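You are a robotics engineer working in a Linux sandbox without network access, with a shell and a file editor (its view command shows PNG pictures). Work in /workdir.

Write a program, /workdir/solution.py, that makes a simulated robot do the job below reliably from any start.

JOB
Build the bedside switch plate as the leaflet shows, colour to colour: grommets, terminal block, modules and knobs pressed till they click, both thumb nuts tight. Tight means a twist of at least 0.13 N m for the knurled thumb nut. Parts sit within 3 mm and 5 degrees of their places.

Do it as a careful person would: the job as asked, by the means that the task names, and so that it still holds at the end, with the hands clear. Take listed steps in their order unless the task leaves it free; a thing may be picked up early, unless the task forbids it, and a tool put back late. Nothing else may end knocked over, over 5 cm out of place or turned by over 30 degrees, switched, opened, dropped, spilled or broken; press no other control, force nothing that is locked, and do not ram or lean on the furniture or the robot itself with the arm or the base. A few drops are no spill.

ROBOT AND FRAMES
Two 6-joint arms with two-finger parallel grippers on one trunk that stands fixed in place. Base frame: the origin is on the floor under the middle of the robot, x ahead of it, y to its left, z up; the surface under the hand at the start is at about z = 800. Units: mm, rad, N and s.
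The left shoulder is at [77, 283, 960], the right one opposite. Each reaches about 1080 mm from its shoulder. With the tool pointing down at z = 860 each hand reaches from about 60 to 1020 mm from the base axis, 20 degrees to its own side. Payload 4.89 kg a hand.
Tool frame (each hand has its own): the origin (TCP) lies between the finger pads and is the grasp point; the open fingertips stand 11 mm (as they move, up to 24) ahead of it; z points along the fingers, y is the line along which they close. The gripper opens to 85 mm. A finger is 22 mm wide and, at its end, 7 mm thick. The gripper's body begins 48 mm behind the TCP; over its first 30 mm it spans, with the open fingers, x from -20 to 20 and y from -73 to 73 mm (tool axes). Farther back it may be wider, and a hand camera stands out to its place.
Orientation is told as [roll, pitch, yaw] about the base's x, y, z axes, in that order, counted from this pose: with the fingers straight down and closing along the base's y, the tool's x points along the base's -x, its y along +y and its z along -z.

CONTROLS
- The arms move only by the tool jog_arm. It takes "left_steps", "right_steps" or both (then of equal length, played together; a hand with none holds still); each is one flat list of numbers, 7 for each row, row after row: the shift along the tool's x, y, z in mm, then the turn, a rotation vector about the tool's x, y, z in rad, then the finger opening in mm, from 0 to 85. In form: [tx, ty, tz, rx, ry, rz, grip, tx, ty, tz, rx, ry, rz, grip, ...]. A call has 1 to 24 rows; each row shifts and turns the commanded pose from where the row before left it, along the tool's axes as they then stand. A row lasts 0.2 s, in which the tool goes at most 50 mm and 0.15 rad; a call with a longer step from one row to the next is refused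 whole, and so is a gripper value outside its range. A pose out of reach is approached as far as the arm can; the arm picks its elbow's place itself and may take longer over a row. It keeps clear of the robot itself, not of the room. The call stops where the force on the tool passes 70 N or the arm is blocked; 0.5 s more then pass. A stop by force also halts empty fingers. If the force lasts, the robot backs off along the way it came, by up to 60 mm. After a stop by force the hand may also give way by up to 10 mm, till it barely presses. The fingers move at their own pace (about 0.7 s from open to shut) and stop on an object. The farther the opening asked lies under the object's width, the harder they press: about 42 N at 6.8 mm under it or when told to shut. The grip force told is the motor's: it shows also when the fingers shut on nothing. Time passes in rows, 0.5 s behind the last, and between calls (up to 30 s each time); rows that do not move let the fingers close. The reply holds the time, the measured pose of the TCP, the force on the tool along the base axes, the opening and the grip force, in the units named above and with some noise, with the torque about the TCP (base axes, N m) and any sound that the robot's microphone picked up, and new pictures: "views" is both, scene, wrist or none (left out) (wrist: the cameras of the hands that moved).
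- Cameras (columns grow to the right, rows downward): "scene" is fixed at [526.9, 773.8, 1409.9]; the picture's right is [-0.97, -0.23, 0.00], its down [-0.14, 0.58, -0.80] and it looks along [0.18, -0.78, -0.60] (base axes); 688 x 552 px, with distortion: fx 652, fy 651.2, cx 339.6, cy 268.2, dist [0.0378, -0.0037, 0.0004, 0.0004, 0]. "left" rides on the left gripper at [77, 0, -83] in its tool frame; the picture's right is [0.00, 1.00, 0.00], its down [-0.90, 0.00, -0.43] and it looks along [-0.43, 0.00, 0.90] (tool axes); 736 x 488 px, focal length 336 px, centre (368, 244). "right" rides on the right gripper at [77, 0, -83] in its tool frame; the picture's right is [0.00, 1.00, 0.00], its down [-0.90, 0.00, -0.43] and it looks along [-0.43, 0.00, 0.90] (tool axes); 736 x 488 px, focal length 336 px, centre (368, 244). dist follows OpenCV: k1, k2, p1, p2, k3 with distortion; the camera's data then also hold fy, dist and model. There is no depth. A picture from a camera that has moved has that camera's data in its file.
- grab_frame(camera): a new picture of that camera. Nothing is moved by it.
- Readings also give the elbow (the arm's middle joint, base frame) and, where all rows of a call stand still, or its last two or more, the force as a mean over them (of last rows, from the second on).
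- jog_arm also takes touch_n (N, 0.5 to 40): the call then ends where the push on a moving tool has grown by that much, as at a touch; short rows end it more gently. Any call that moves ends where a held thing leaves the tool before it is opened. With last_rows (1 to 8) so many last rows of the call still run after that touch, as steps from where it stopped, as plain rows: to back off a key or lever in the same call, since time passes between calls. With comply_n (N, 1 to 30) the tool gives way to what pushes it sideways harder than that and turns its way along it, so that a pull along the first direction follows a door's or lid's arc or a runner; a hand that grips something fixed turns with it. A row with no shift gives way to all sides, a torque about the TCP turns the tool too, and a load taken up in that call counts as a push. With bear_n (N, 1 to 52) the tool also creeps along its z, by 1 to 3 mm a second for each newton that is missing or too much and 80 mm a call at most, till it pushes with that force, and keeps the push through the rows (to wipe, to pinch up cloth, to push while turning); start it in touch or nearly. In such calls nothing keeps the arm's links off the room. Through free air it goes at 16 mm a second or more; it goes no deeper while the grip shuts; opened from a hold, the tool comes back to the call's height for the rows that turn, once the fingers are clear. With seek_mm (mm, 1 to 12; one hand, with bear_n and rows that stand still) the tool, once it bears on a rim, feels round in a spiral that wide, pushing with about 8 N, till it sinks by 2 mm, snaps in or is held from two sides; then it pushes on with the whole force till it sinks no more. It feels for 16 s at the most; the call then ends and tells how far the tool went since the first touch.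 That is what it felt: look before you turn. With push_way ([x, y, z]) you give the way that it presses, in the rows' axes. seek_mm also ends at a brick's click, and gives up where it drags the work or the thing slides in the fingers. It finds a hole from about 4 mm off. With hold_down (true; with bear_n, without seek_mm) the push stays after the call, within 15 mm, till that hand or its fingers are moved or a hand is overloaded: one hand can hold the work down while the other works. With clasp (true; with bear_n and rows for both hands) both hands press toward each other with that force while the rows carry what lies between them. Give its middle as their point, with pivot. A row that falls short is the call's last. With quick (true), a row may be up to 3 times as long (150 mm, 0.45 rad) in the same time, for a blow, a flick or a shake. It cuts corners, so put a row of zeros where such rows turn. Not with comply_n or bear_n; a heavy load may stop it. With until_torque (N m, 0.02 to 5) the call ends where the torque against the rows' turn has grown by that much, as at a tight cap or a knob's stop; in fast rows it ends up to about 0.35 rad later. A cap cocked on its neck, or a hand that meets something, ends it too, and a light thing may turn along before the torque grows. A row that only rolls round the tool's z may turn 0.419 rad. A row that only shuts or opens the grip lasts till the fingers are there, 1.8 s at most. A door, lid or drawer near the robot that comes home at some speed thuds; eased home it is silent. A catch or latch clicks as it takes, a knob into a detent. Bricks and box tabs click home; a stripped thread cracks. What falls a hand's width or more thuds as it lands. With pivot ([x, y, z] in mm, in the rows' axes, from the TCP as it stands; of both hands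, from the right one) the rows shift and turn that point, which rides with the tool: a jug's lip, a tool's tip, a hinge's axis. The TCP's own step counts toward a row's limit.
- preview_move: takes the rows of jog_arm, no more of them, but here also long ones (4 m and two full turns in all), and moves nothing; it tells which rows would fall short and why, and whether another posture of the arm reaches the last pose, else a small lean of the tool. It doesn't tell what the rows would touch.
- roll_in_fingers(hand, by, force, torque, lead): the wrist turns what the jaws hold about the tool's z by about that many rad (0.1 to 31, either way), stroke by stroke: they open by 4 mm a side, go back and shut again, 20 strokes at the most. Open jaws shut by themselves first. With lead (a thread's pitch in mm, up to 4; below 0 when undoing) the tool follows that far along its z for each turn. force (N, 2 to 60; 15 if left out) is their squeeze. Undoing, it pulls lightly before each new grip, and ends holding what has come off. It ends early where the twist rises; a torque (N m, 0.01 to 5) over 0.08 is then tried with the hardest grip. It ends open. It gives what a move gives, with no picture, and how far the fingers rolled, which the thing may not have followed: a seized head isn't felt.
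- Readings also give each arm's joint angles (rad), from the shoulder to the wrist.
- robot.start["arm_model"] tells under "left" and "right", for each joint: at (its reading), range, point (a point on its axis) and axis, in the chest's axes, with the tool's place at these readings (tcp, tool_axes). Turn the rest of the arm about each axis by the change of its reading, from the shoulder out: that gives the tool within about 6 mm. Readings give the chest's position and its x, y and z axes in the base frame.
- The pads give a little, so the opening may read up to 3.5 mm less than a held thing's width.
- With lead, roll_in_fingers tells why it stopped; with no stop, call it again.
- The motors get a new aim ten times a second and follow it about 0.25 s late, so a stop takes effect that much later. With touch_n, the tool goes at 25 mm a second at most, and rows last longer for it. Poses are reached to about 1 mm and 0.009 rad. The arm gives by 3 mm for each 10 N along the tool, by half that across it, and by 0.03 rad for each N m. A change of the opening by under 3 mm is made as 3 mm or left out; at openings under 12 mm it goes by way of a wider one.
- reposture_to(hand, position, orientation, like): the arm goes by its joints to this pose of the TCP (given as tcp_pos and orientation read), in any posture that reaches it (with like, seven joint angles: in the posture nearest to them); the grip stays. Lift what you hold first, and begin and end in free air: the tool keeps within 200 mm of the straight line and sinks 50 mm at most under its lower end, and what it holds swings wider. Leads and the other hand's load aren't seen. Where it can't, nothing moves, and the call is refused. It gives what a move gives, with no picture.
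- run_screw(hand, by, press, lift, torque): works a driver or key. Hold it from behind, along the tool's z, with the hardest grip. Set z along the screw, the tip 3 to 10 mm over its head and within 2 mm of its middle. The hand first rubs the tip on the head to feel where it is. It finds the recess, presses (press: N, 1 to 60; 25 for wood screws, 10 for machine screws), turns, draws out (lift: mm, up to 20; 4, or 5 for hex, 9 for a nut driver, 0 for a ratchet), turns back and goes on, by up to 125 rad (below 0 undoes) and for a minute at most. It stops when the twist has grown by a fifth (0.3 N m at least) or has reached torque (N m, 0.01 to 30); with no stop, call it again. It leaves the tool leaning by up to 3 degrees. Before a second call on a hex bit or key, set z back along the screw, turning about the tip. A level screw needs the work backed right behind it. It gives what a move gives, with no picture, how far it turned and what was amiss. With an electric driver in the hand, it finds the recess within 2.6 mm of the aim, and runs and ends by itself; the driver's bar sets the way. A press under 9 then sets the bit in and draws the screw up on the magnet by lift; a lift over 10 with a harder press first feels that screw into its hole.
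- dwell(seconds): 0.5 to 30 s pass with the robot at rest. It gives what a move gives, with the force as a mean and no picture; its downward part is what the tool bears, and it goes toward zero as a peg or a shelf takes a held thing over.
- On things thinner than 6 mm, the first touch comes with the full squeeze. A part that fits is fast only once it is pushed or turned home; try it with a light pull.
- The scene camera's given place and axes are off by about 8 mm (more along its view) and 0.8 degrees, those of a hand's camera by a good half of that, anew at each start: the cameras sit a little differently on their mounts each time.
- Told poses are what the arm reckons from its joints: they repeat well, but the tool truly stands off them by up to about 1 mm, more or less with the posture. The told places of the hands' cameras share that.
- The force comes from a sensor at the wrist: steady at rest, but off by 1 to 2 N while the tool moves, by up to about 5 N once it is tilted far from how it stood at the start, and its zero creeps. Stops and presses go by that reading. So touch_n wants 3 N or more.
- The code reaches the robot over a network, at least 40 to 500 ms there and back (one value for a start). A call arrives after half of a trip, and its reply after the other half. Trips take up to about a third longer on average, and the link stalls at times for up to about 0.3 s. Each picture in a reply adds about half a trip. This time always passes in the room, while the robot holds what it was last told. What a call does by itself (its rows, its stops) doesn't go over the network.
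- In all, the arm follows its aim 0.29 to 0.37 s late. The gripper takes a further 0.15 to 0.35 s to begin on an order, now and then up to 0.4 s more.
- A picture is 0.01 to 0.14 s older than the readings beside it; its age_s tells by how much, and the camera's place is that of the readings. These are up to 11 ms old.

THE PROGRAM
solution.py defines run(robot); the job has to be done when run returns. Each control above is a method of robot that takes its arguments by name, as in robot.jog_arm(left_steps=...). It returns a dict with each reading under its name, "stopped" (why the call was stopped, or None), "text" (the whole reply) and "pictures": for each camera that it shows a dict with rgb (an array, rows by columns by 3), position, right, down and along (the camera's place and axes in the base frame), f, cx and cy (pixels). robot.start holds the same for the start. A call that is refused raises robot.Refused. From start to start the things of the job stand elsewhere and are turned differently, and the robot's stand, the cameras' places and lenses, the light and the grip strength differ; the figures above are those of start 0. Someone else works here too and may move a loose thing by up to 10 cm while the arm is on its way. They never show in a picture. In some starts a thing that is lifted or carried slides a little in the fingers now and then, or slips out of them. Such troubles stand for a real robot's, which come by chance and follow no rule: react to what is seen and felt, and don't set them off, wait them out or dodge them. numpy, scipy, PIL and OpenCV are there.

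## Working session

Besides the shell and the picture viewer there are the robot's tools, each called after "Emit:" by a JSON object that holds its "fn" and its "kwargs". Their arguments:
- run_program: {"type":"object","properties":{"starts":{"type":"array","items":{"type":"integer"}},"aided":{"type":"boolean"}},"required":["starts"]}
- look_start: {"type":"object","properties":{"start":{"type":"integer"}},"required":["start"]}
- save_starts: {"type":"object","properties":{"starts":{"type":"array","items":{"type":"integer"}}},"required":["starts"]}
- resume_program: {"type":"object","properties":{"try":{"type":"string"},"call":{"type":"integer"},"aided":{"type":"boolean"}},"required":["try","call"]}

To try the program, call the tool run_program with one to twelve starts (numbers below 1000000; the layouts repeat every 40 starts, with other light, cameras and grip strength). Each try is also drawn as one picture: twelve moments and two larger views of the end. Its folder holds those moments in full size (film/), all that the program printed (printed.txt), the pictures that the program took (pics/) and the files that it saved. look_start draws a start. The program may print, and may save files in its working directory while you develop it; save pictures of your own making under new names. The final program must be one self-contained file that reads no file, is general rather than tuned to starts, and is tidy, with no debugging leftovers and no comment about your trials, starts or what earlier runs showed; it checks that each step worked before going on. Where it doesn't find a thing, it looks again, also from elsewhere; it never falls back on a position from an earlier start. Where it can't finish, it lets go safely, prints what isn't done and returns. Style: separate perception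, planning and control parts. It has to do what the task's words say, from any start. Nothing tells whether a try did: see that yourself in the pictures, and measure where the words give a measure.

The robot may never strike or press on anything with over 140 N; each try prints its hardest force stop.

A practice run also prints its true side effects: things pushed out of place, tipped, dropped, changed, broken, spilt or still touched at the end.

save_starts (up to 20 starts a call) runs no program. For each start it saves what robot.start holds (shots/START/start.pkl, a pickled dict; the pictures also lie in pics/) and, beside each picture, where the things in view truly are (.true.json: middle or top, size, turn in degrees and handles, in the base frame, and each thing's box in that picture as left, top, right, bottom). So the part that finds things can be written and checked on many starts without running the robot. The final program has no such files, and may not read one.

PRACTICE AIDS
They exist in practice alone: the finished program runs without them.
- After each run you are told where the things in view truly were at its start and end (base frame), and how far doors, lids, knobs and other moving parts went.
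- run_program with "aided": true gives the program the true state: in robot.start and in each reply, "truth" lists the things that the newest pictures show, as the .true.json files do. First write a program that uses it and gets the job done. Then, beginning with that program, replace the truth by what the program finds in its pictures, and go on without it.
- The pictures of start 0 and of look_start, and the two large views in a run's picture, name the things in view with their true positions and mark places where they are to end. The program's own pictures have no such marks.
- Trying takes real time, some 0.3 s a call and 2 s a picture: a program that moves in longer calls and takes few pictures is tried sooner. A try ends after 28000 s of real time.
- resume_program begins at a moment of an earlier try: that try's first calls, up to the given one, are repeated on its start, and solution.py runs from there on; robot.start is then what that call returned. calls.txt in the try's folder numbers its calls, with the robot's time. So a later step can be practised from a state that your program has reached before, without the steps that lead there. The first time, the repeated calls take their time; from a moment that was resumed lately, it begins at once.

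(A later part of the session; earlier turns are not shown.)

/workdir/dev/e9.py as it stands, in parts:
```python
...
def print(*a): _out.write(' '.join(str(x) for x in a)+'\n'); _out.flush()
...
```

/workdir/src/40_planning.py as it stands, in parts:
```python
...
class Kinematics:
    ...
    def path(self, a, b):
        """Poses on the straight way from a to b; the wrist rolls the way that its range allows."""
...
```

View /tmp/sheet050_0.png

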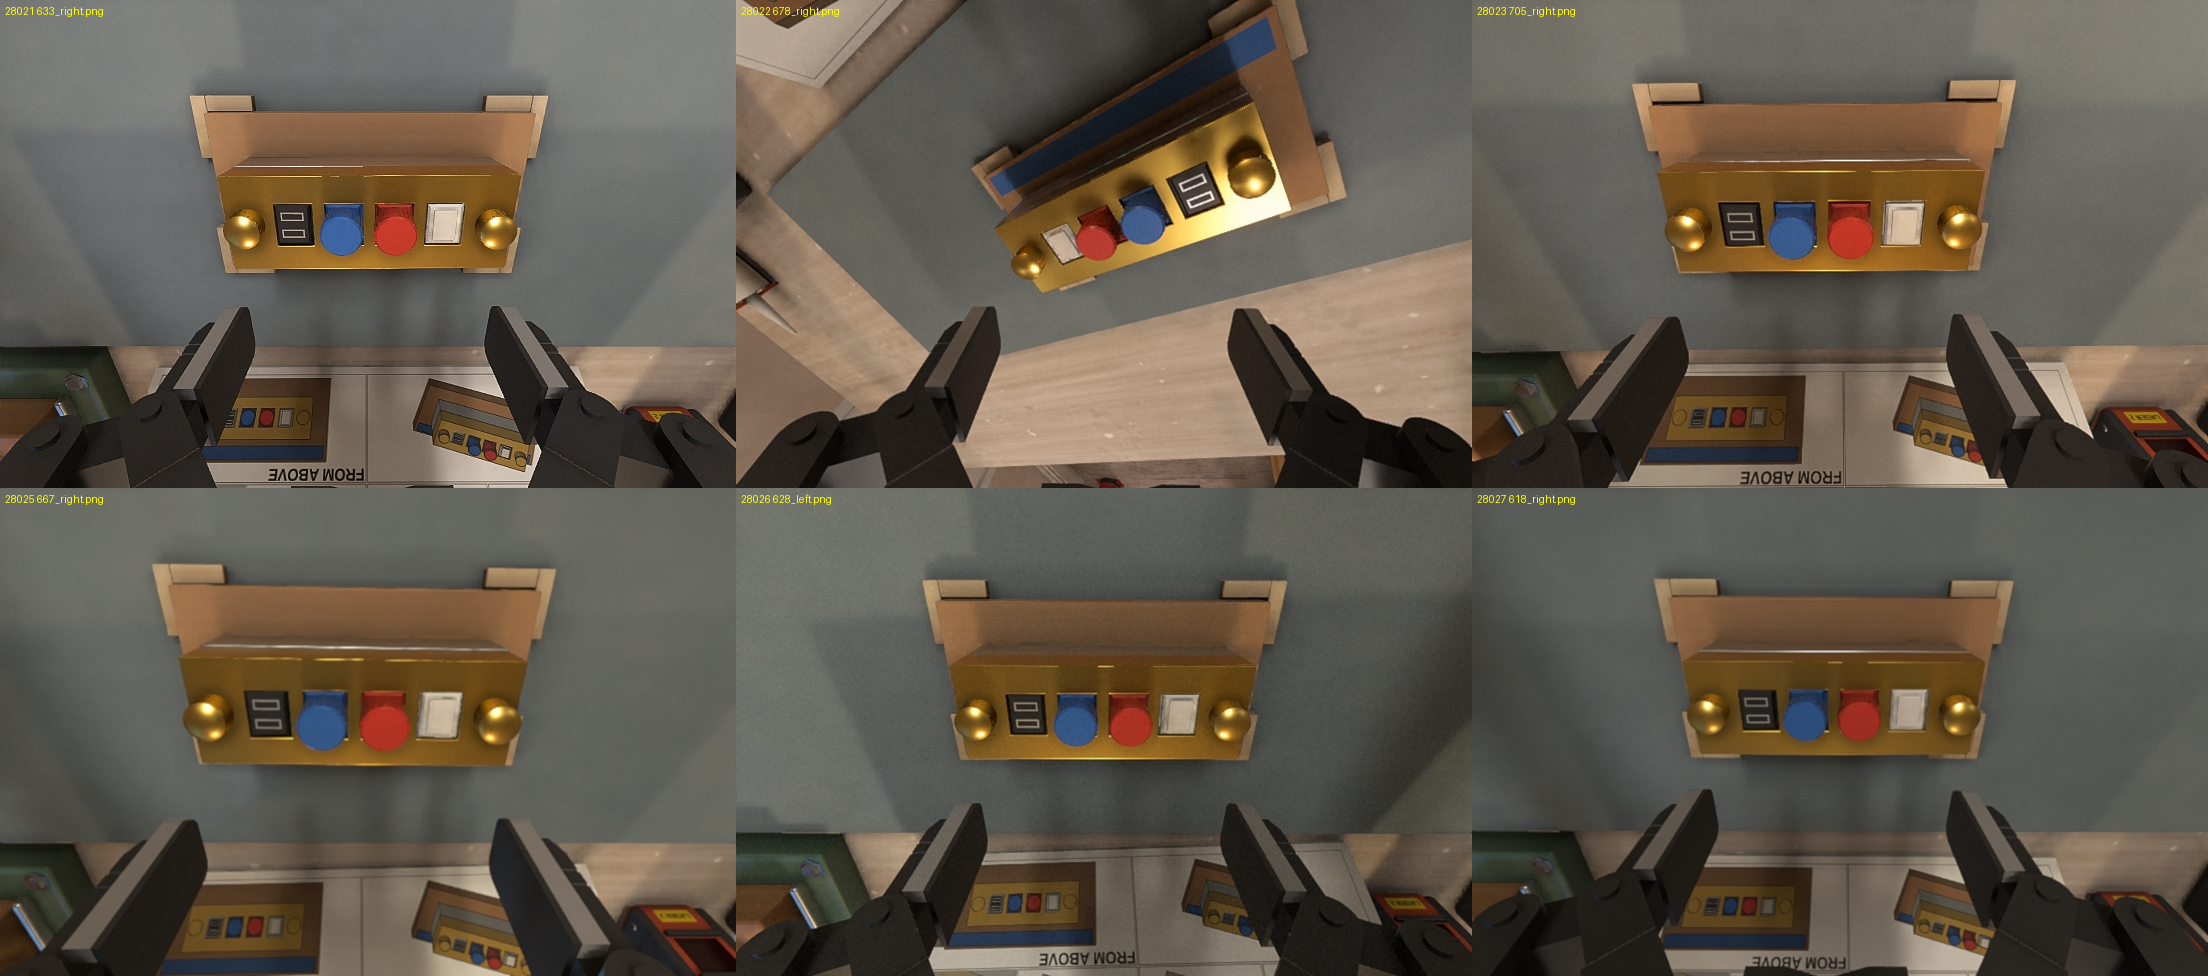

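View /tmp/sheet050_1.png

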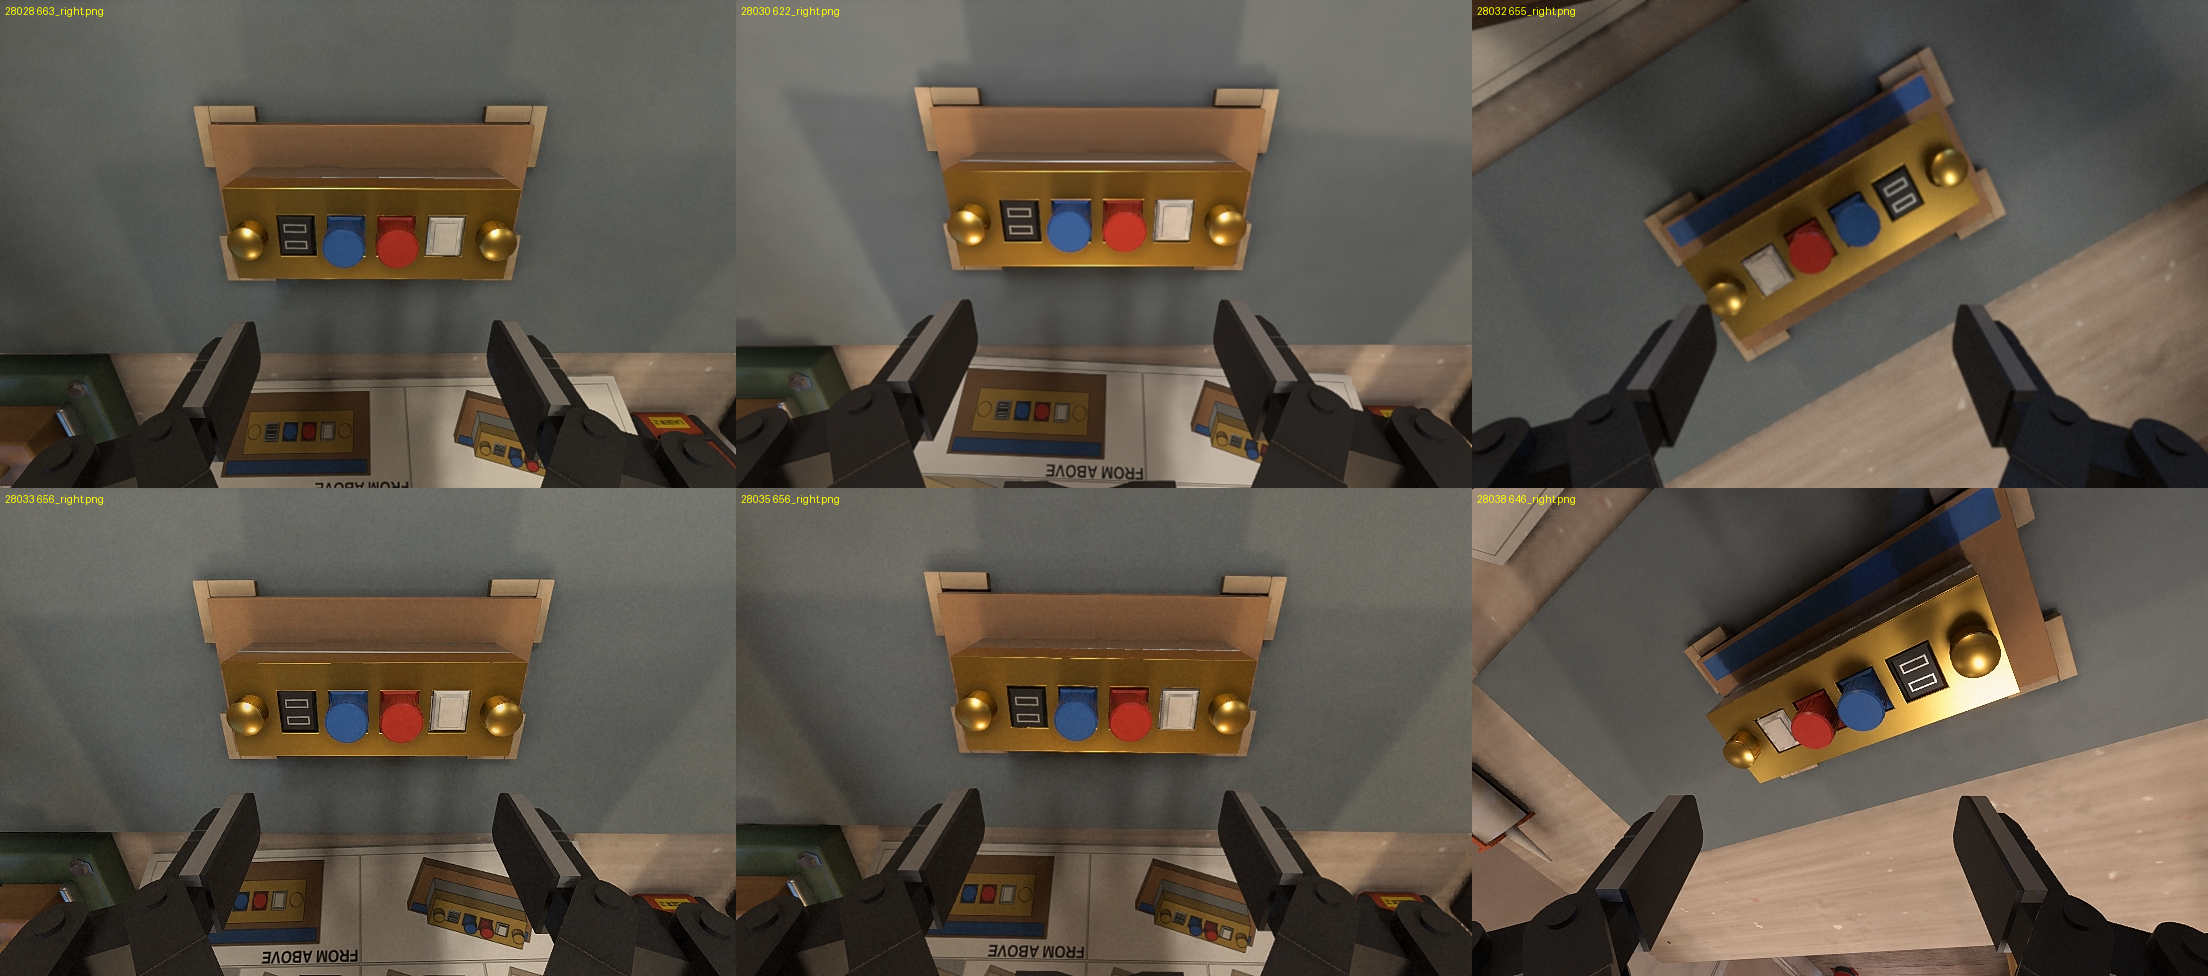

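View /workdir/runs/050_start28033/film.png

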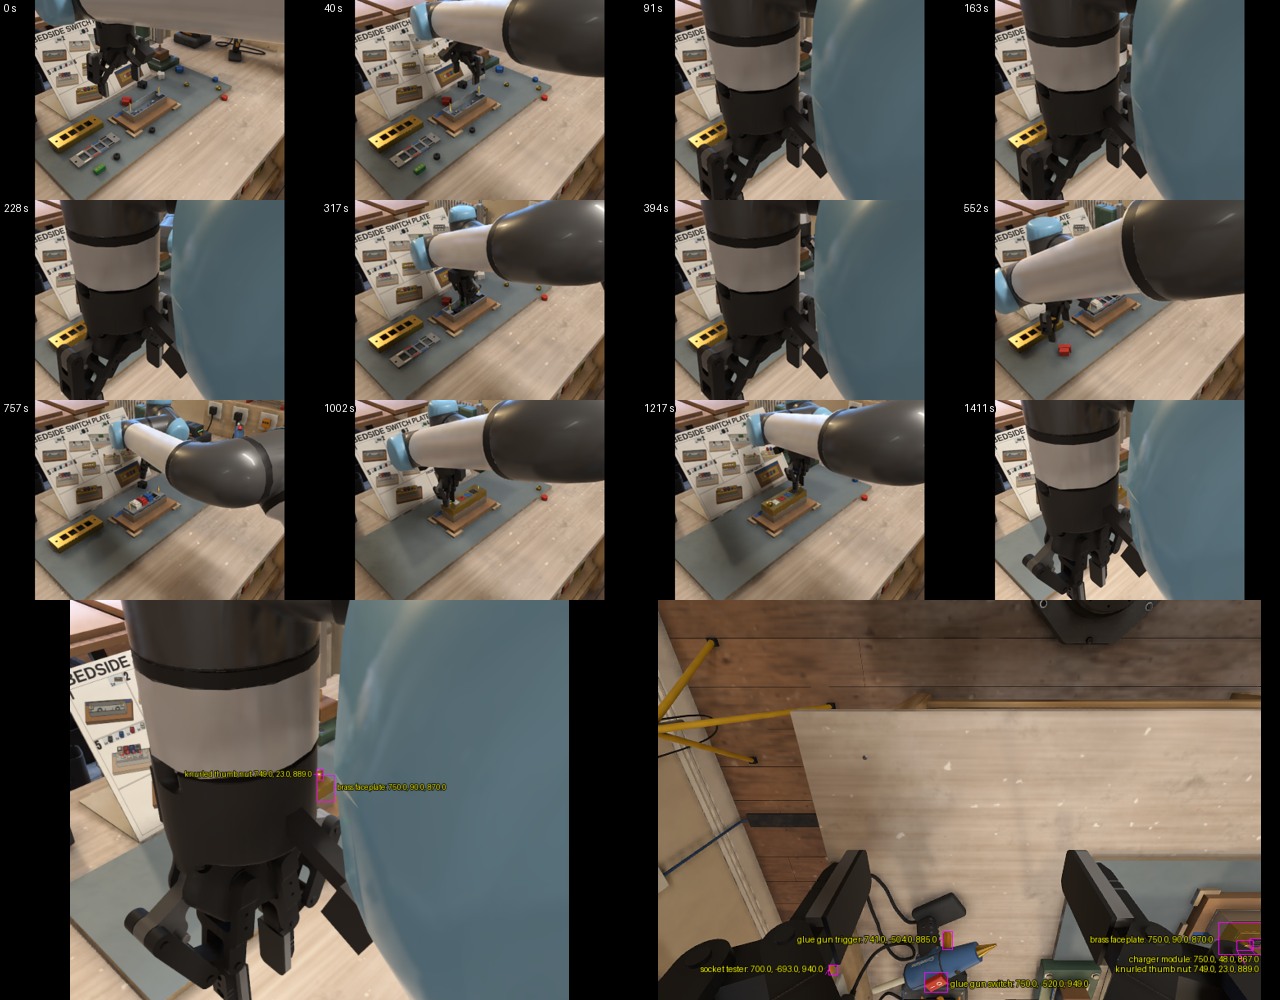

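```bash
cd /workdir; python3 - <<'E'
import glob,os
from PIL import Image, ImageDraw
for s in ('28023','28027','28032'):
    ps=sorted(glob.glob(f'runs/050_start{s}/pics/*.png'))
    print(s,len(ps))
    sel=[p for p in ps if 130<=int(os.path.basename(p).split('_')[0])<=330]
    w,h=368,244
    n=len(sel); cols=6; rows=(n+cols-1)//cols
    S=Image.new('RGB',(w*cols,h*rows))
    for i,p in enumerate(sel):
        im=Image.open(p).convert('RGB').resize((w,h))
        ImageDraw.Draw(im).text((5,5),os.path.basename(p),fill=(255,255,0))
        S.paste(im,((i%cols)*w,(i//cols)*h))
    S.save(f'/tmp/fr_{s}.png'); print(S.size)
E
```

```text
28023 143
(2208, 1708)
28027 127
(2208, 1708)
28032 131
(2208, 1464)
```

View /tmp/fr_28023.png

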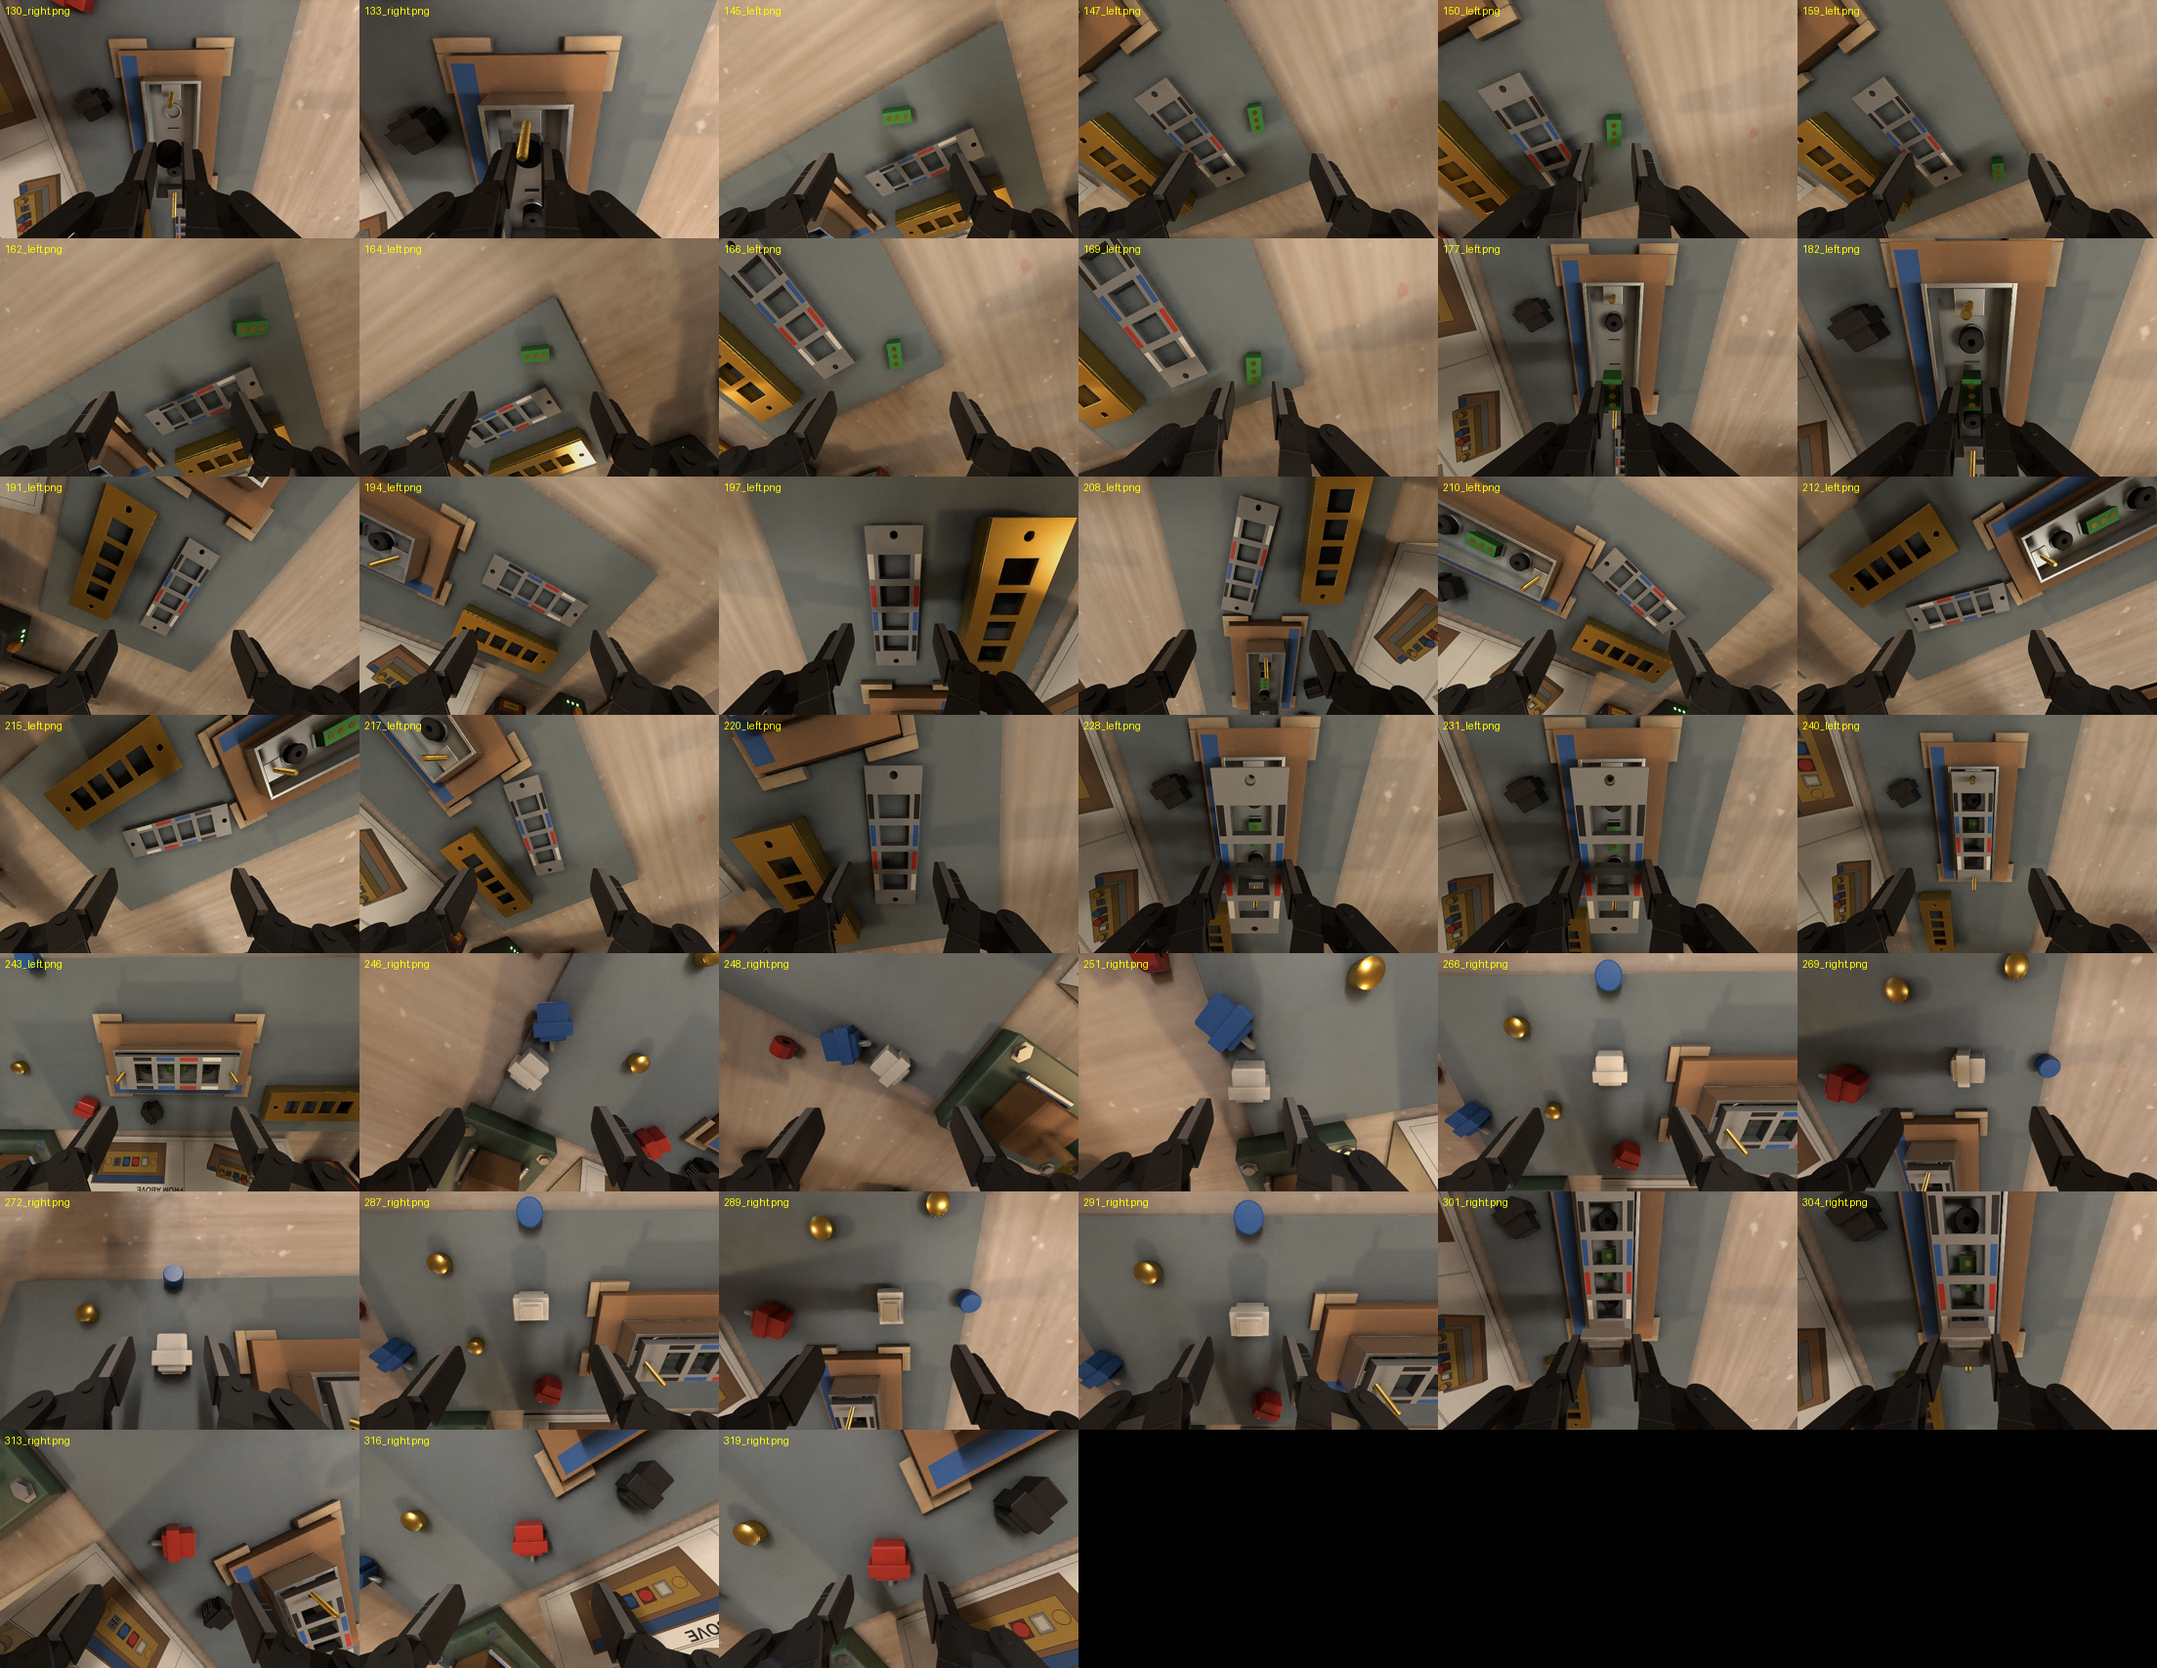

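View /tmp/fr_28027.png

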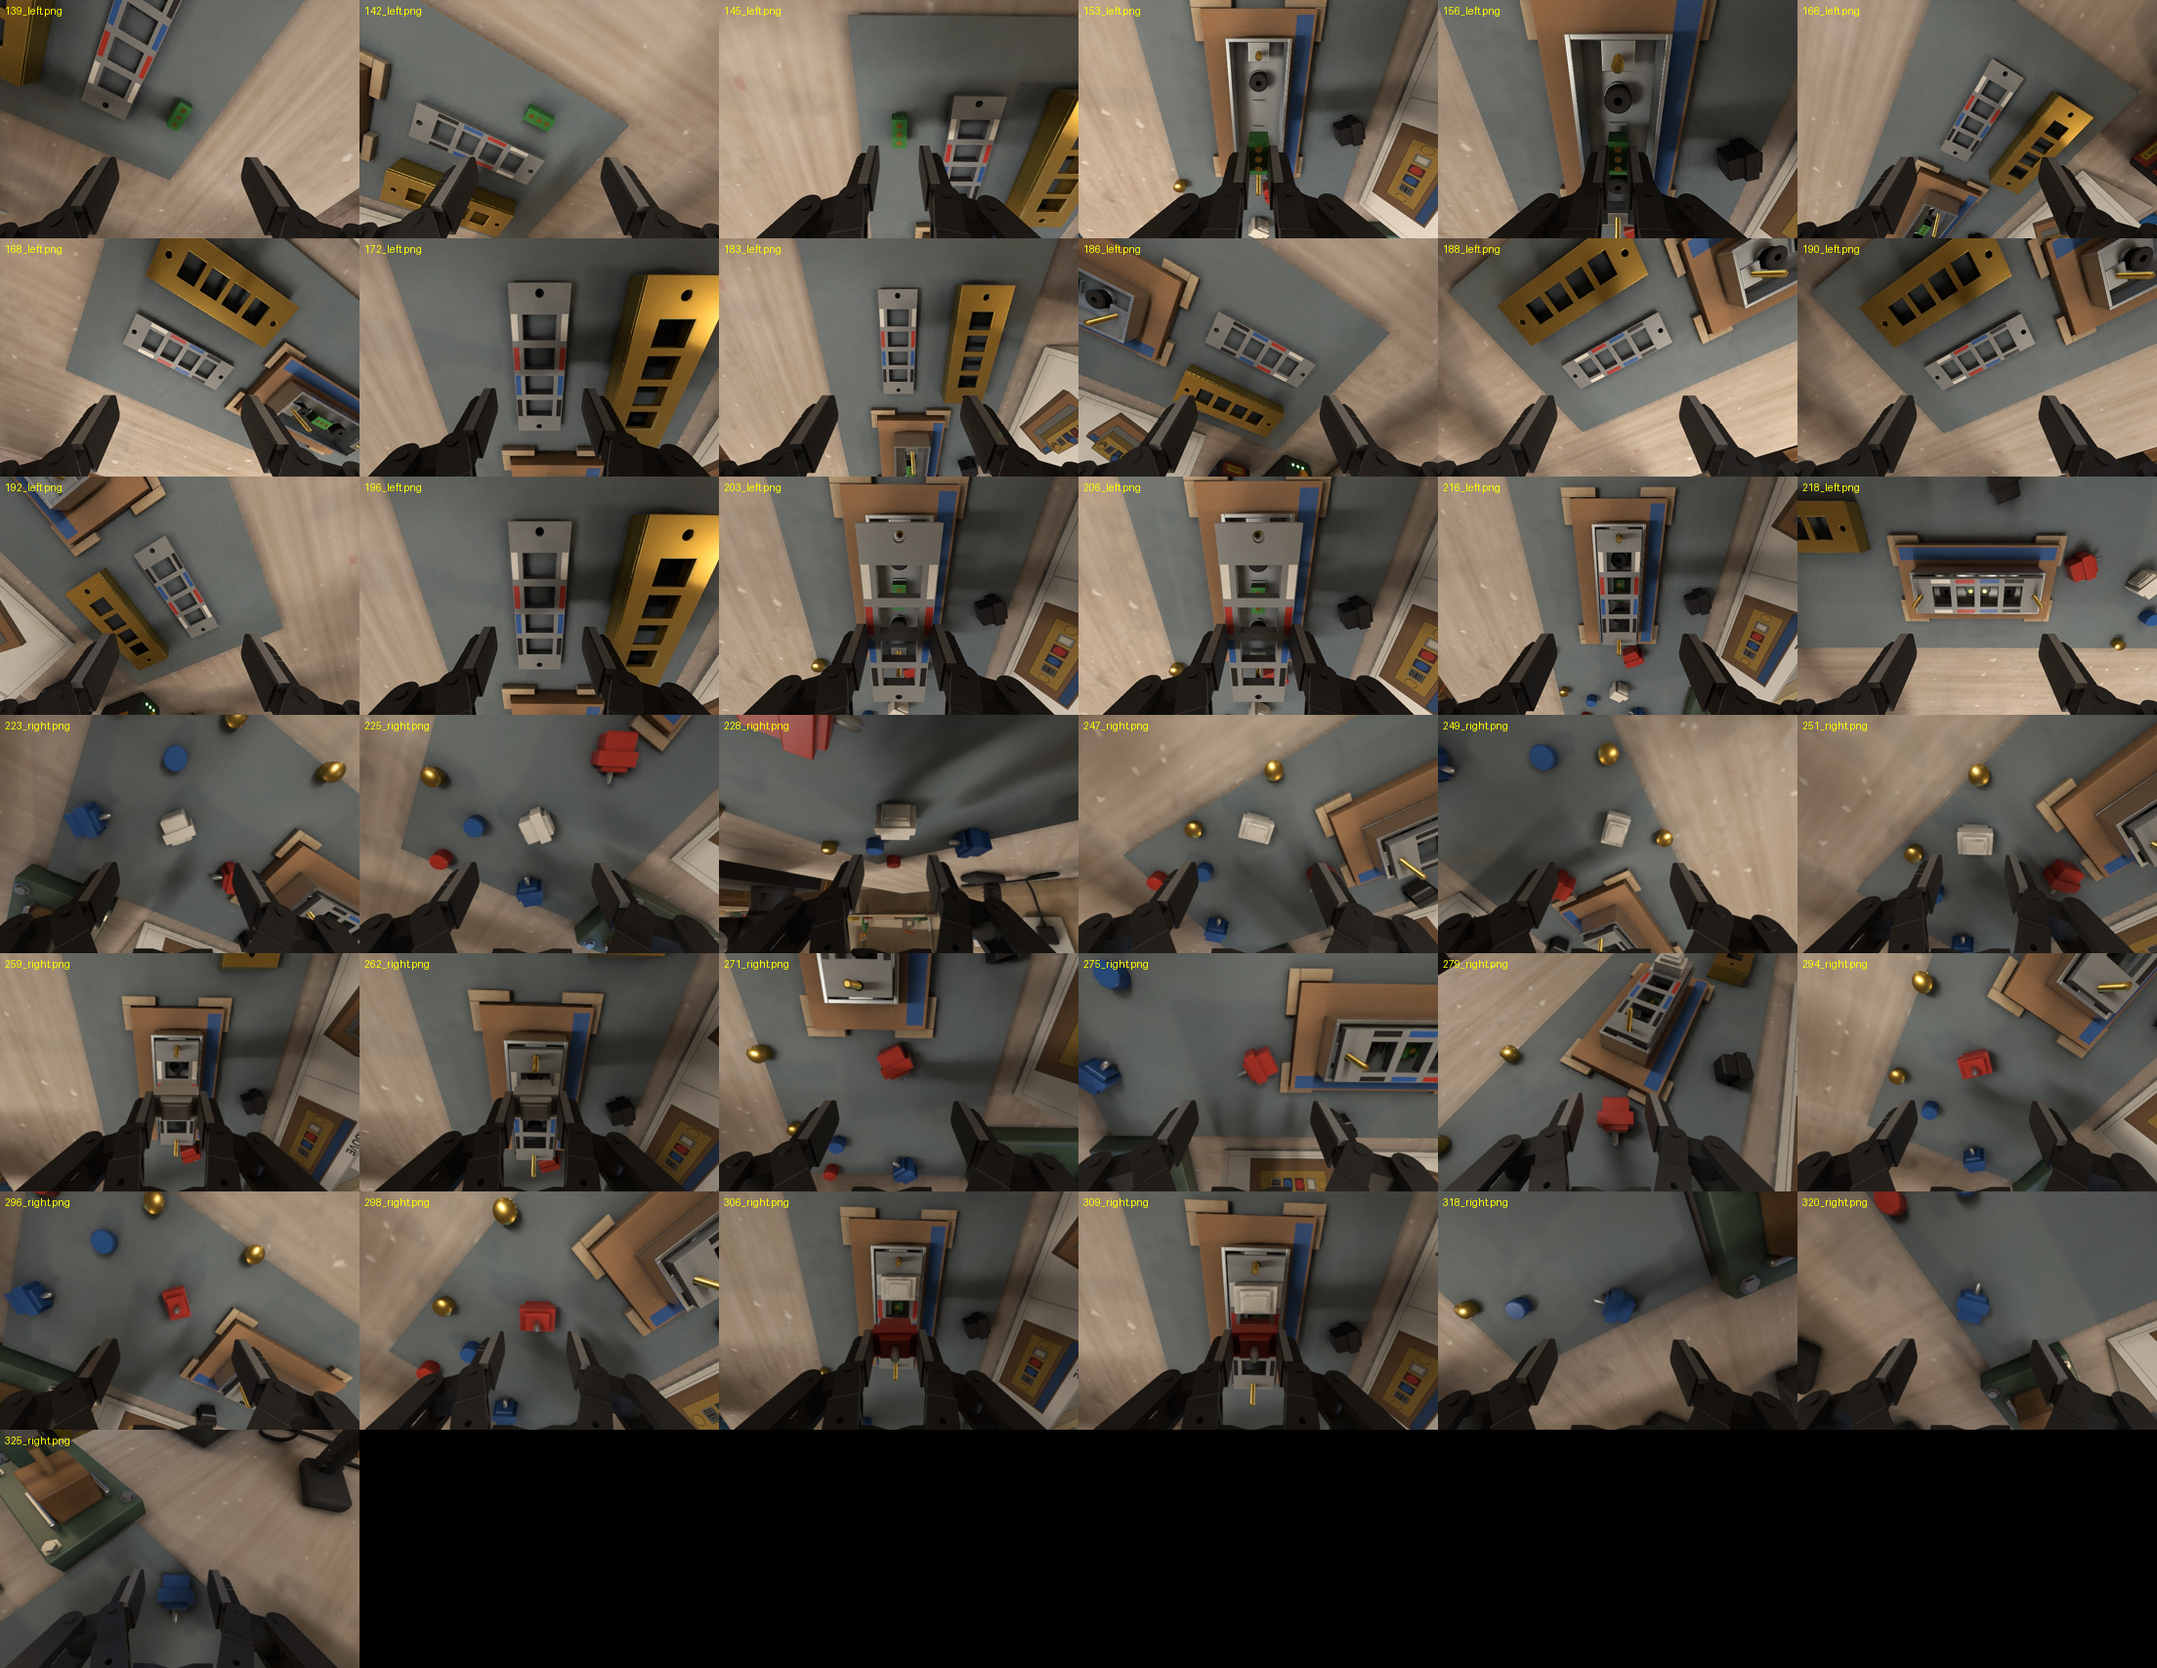

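View /tmp/fr_28032.png

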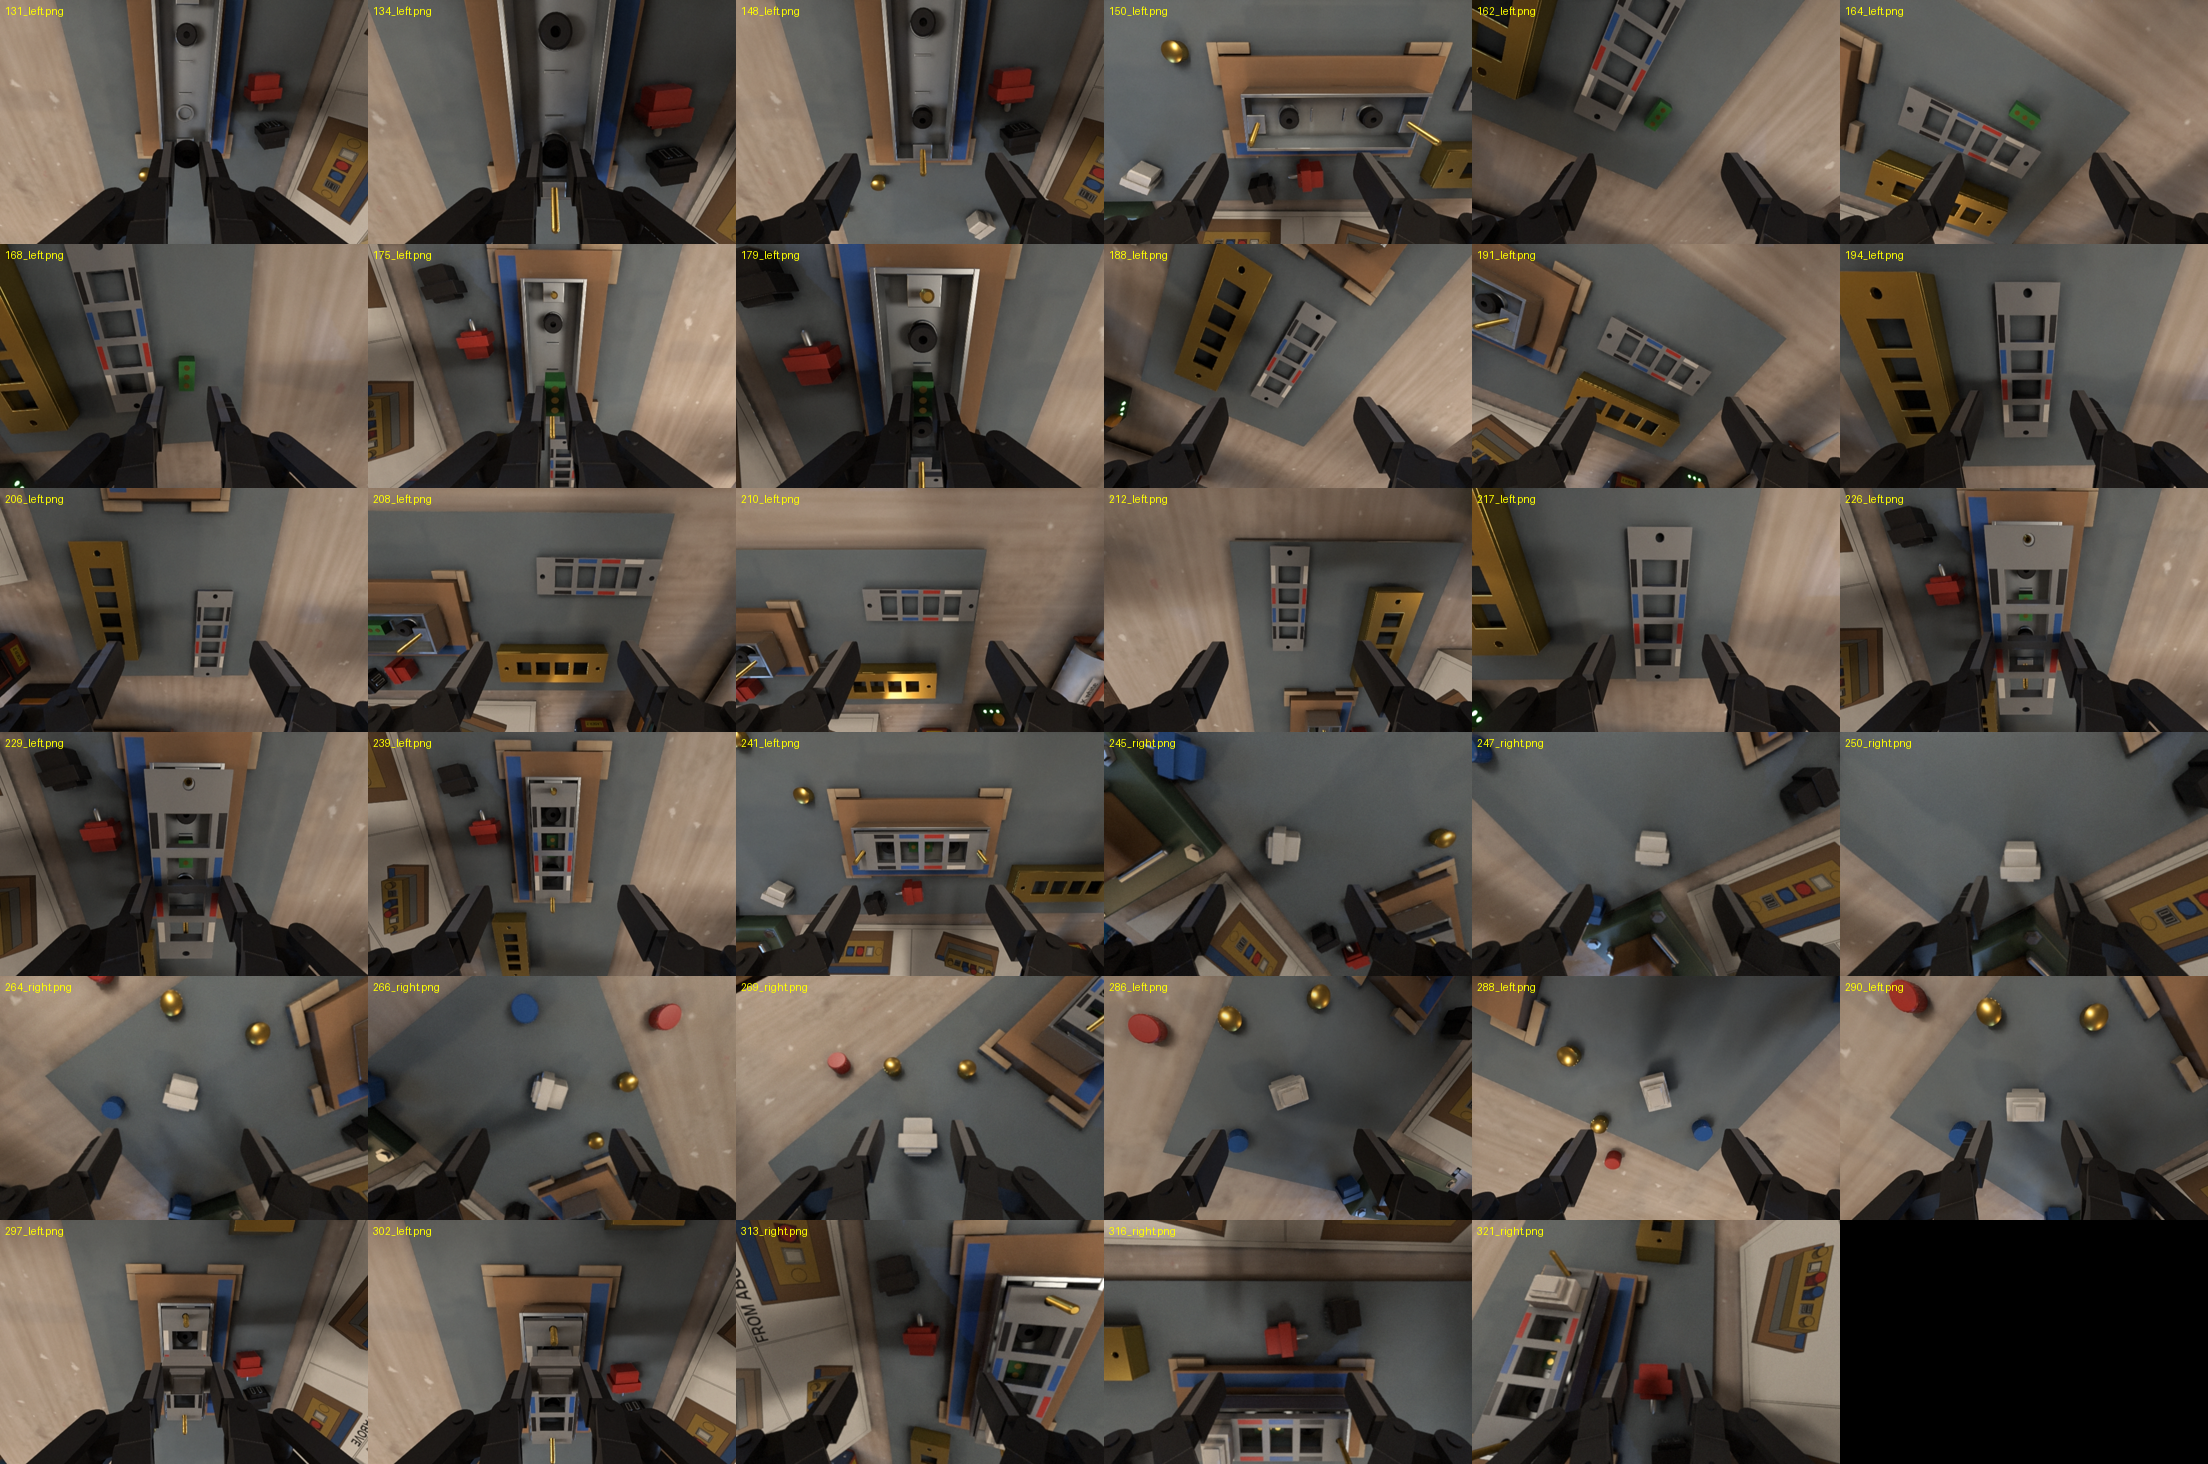

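```bash
cd /workdir; md5sum solution.py runs/049*/solution.py runs/050*/solution.py | cut -c1-32 | sort | uniq -c; cat runs/049*/printed.txt runs/050*/printed.txt | sed 's/$/\n/' | grep -v '^$' | sed 's/built\./built.\n/g' | grep -v '^$' | sort | uniq -c | sort -rn
```

```text
     25 6140300954b6ba2d571cb54c96eb5782
     24 The switch plate is built.
      4 Trouble with the grommet: the part is no longer where it was.
      2 Trouble with the rocker switch: the part is no longer where it was.
      2 Trouble with the grid frame: the part slipped from the fingers.
      1 Trouble with the terminal block: the fingers missed the part.
      1 Trouble with the red dimmer: the part is no longer where it was.
      1 Trouble with the grommet: the fingers missed the part.
      1 Trouble with the grid frame: the fingers missed the part.
      1 Trouble with the faceplate: the part slipped from the fingers.
      1 Trouble with the charger: the part is no longer where it was.
```

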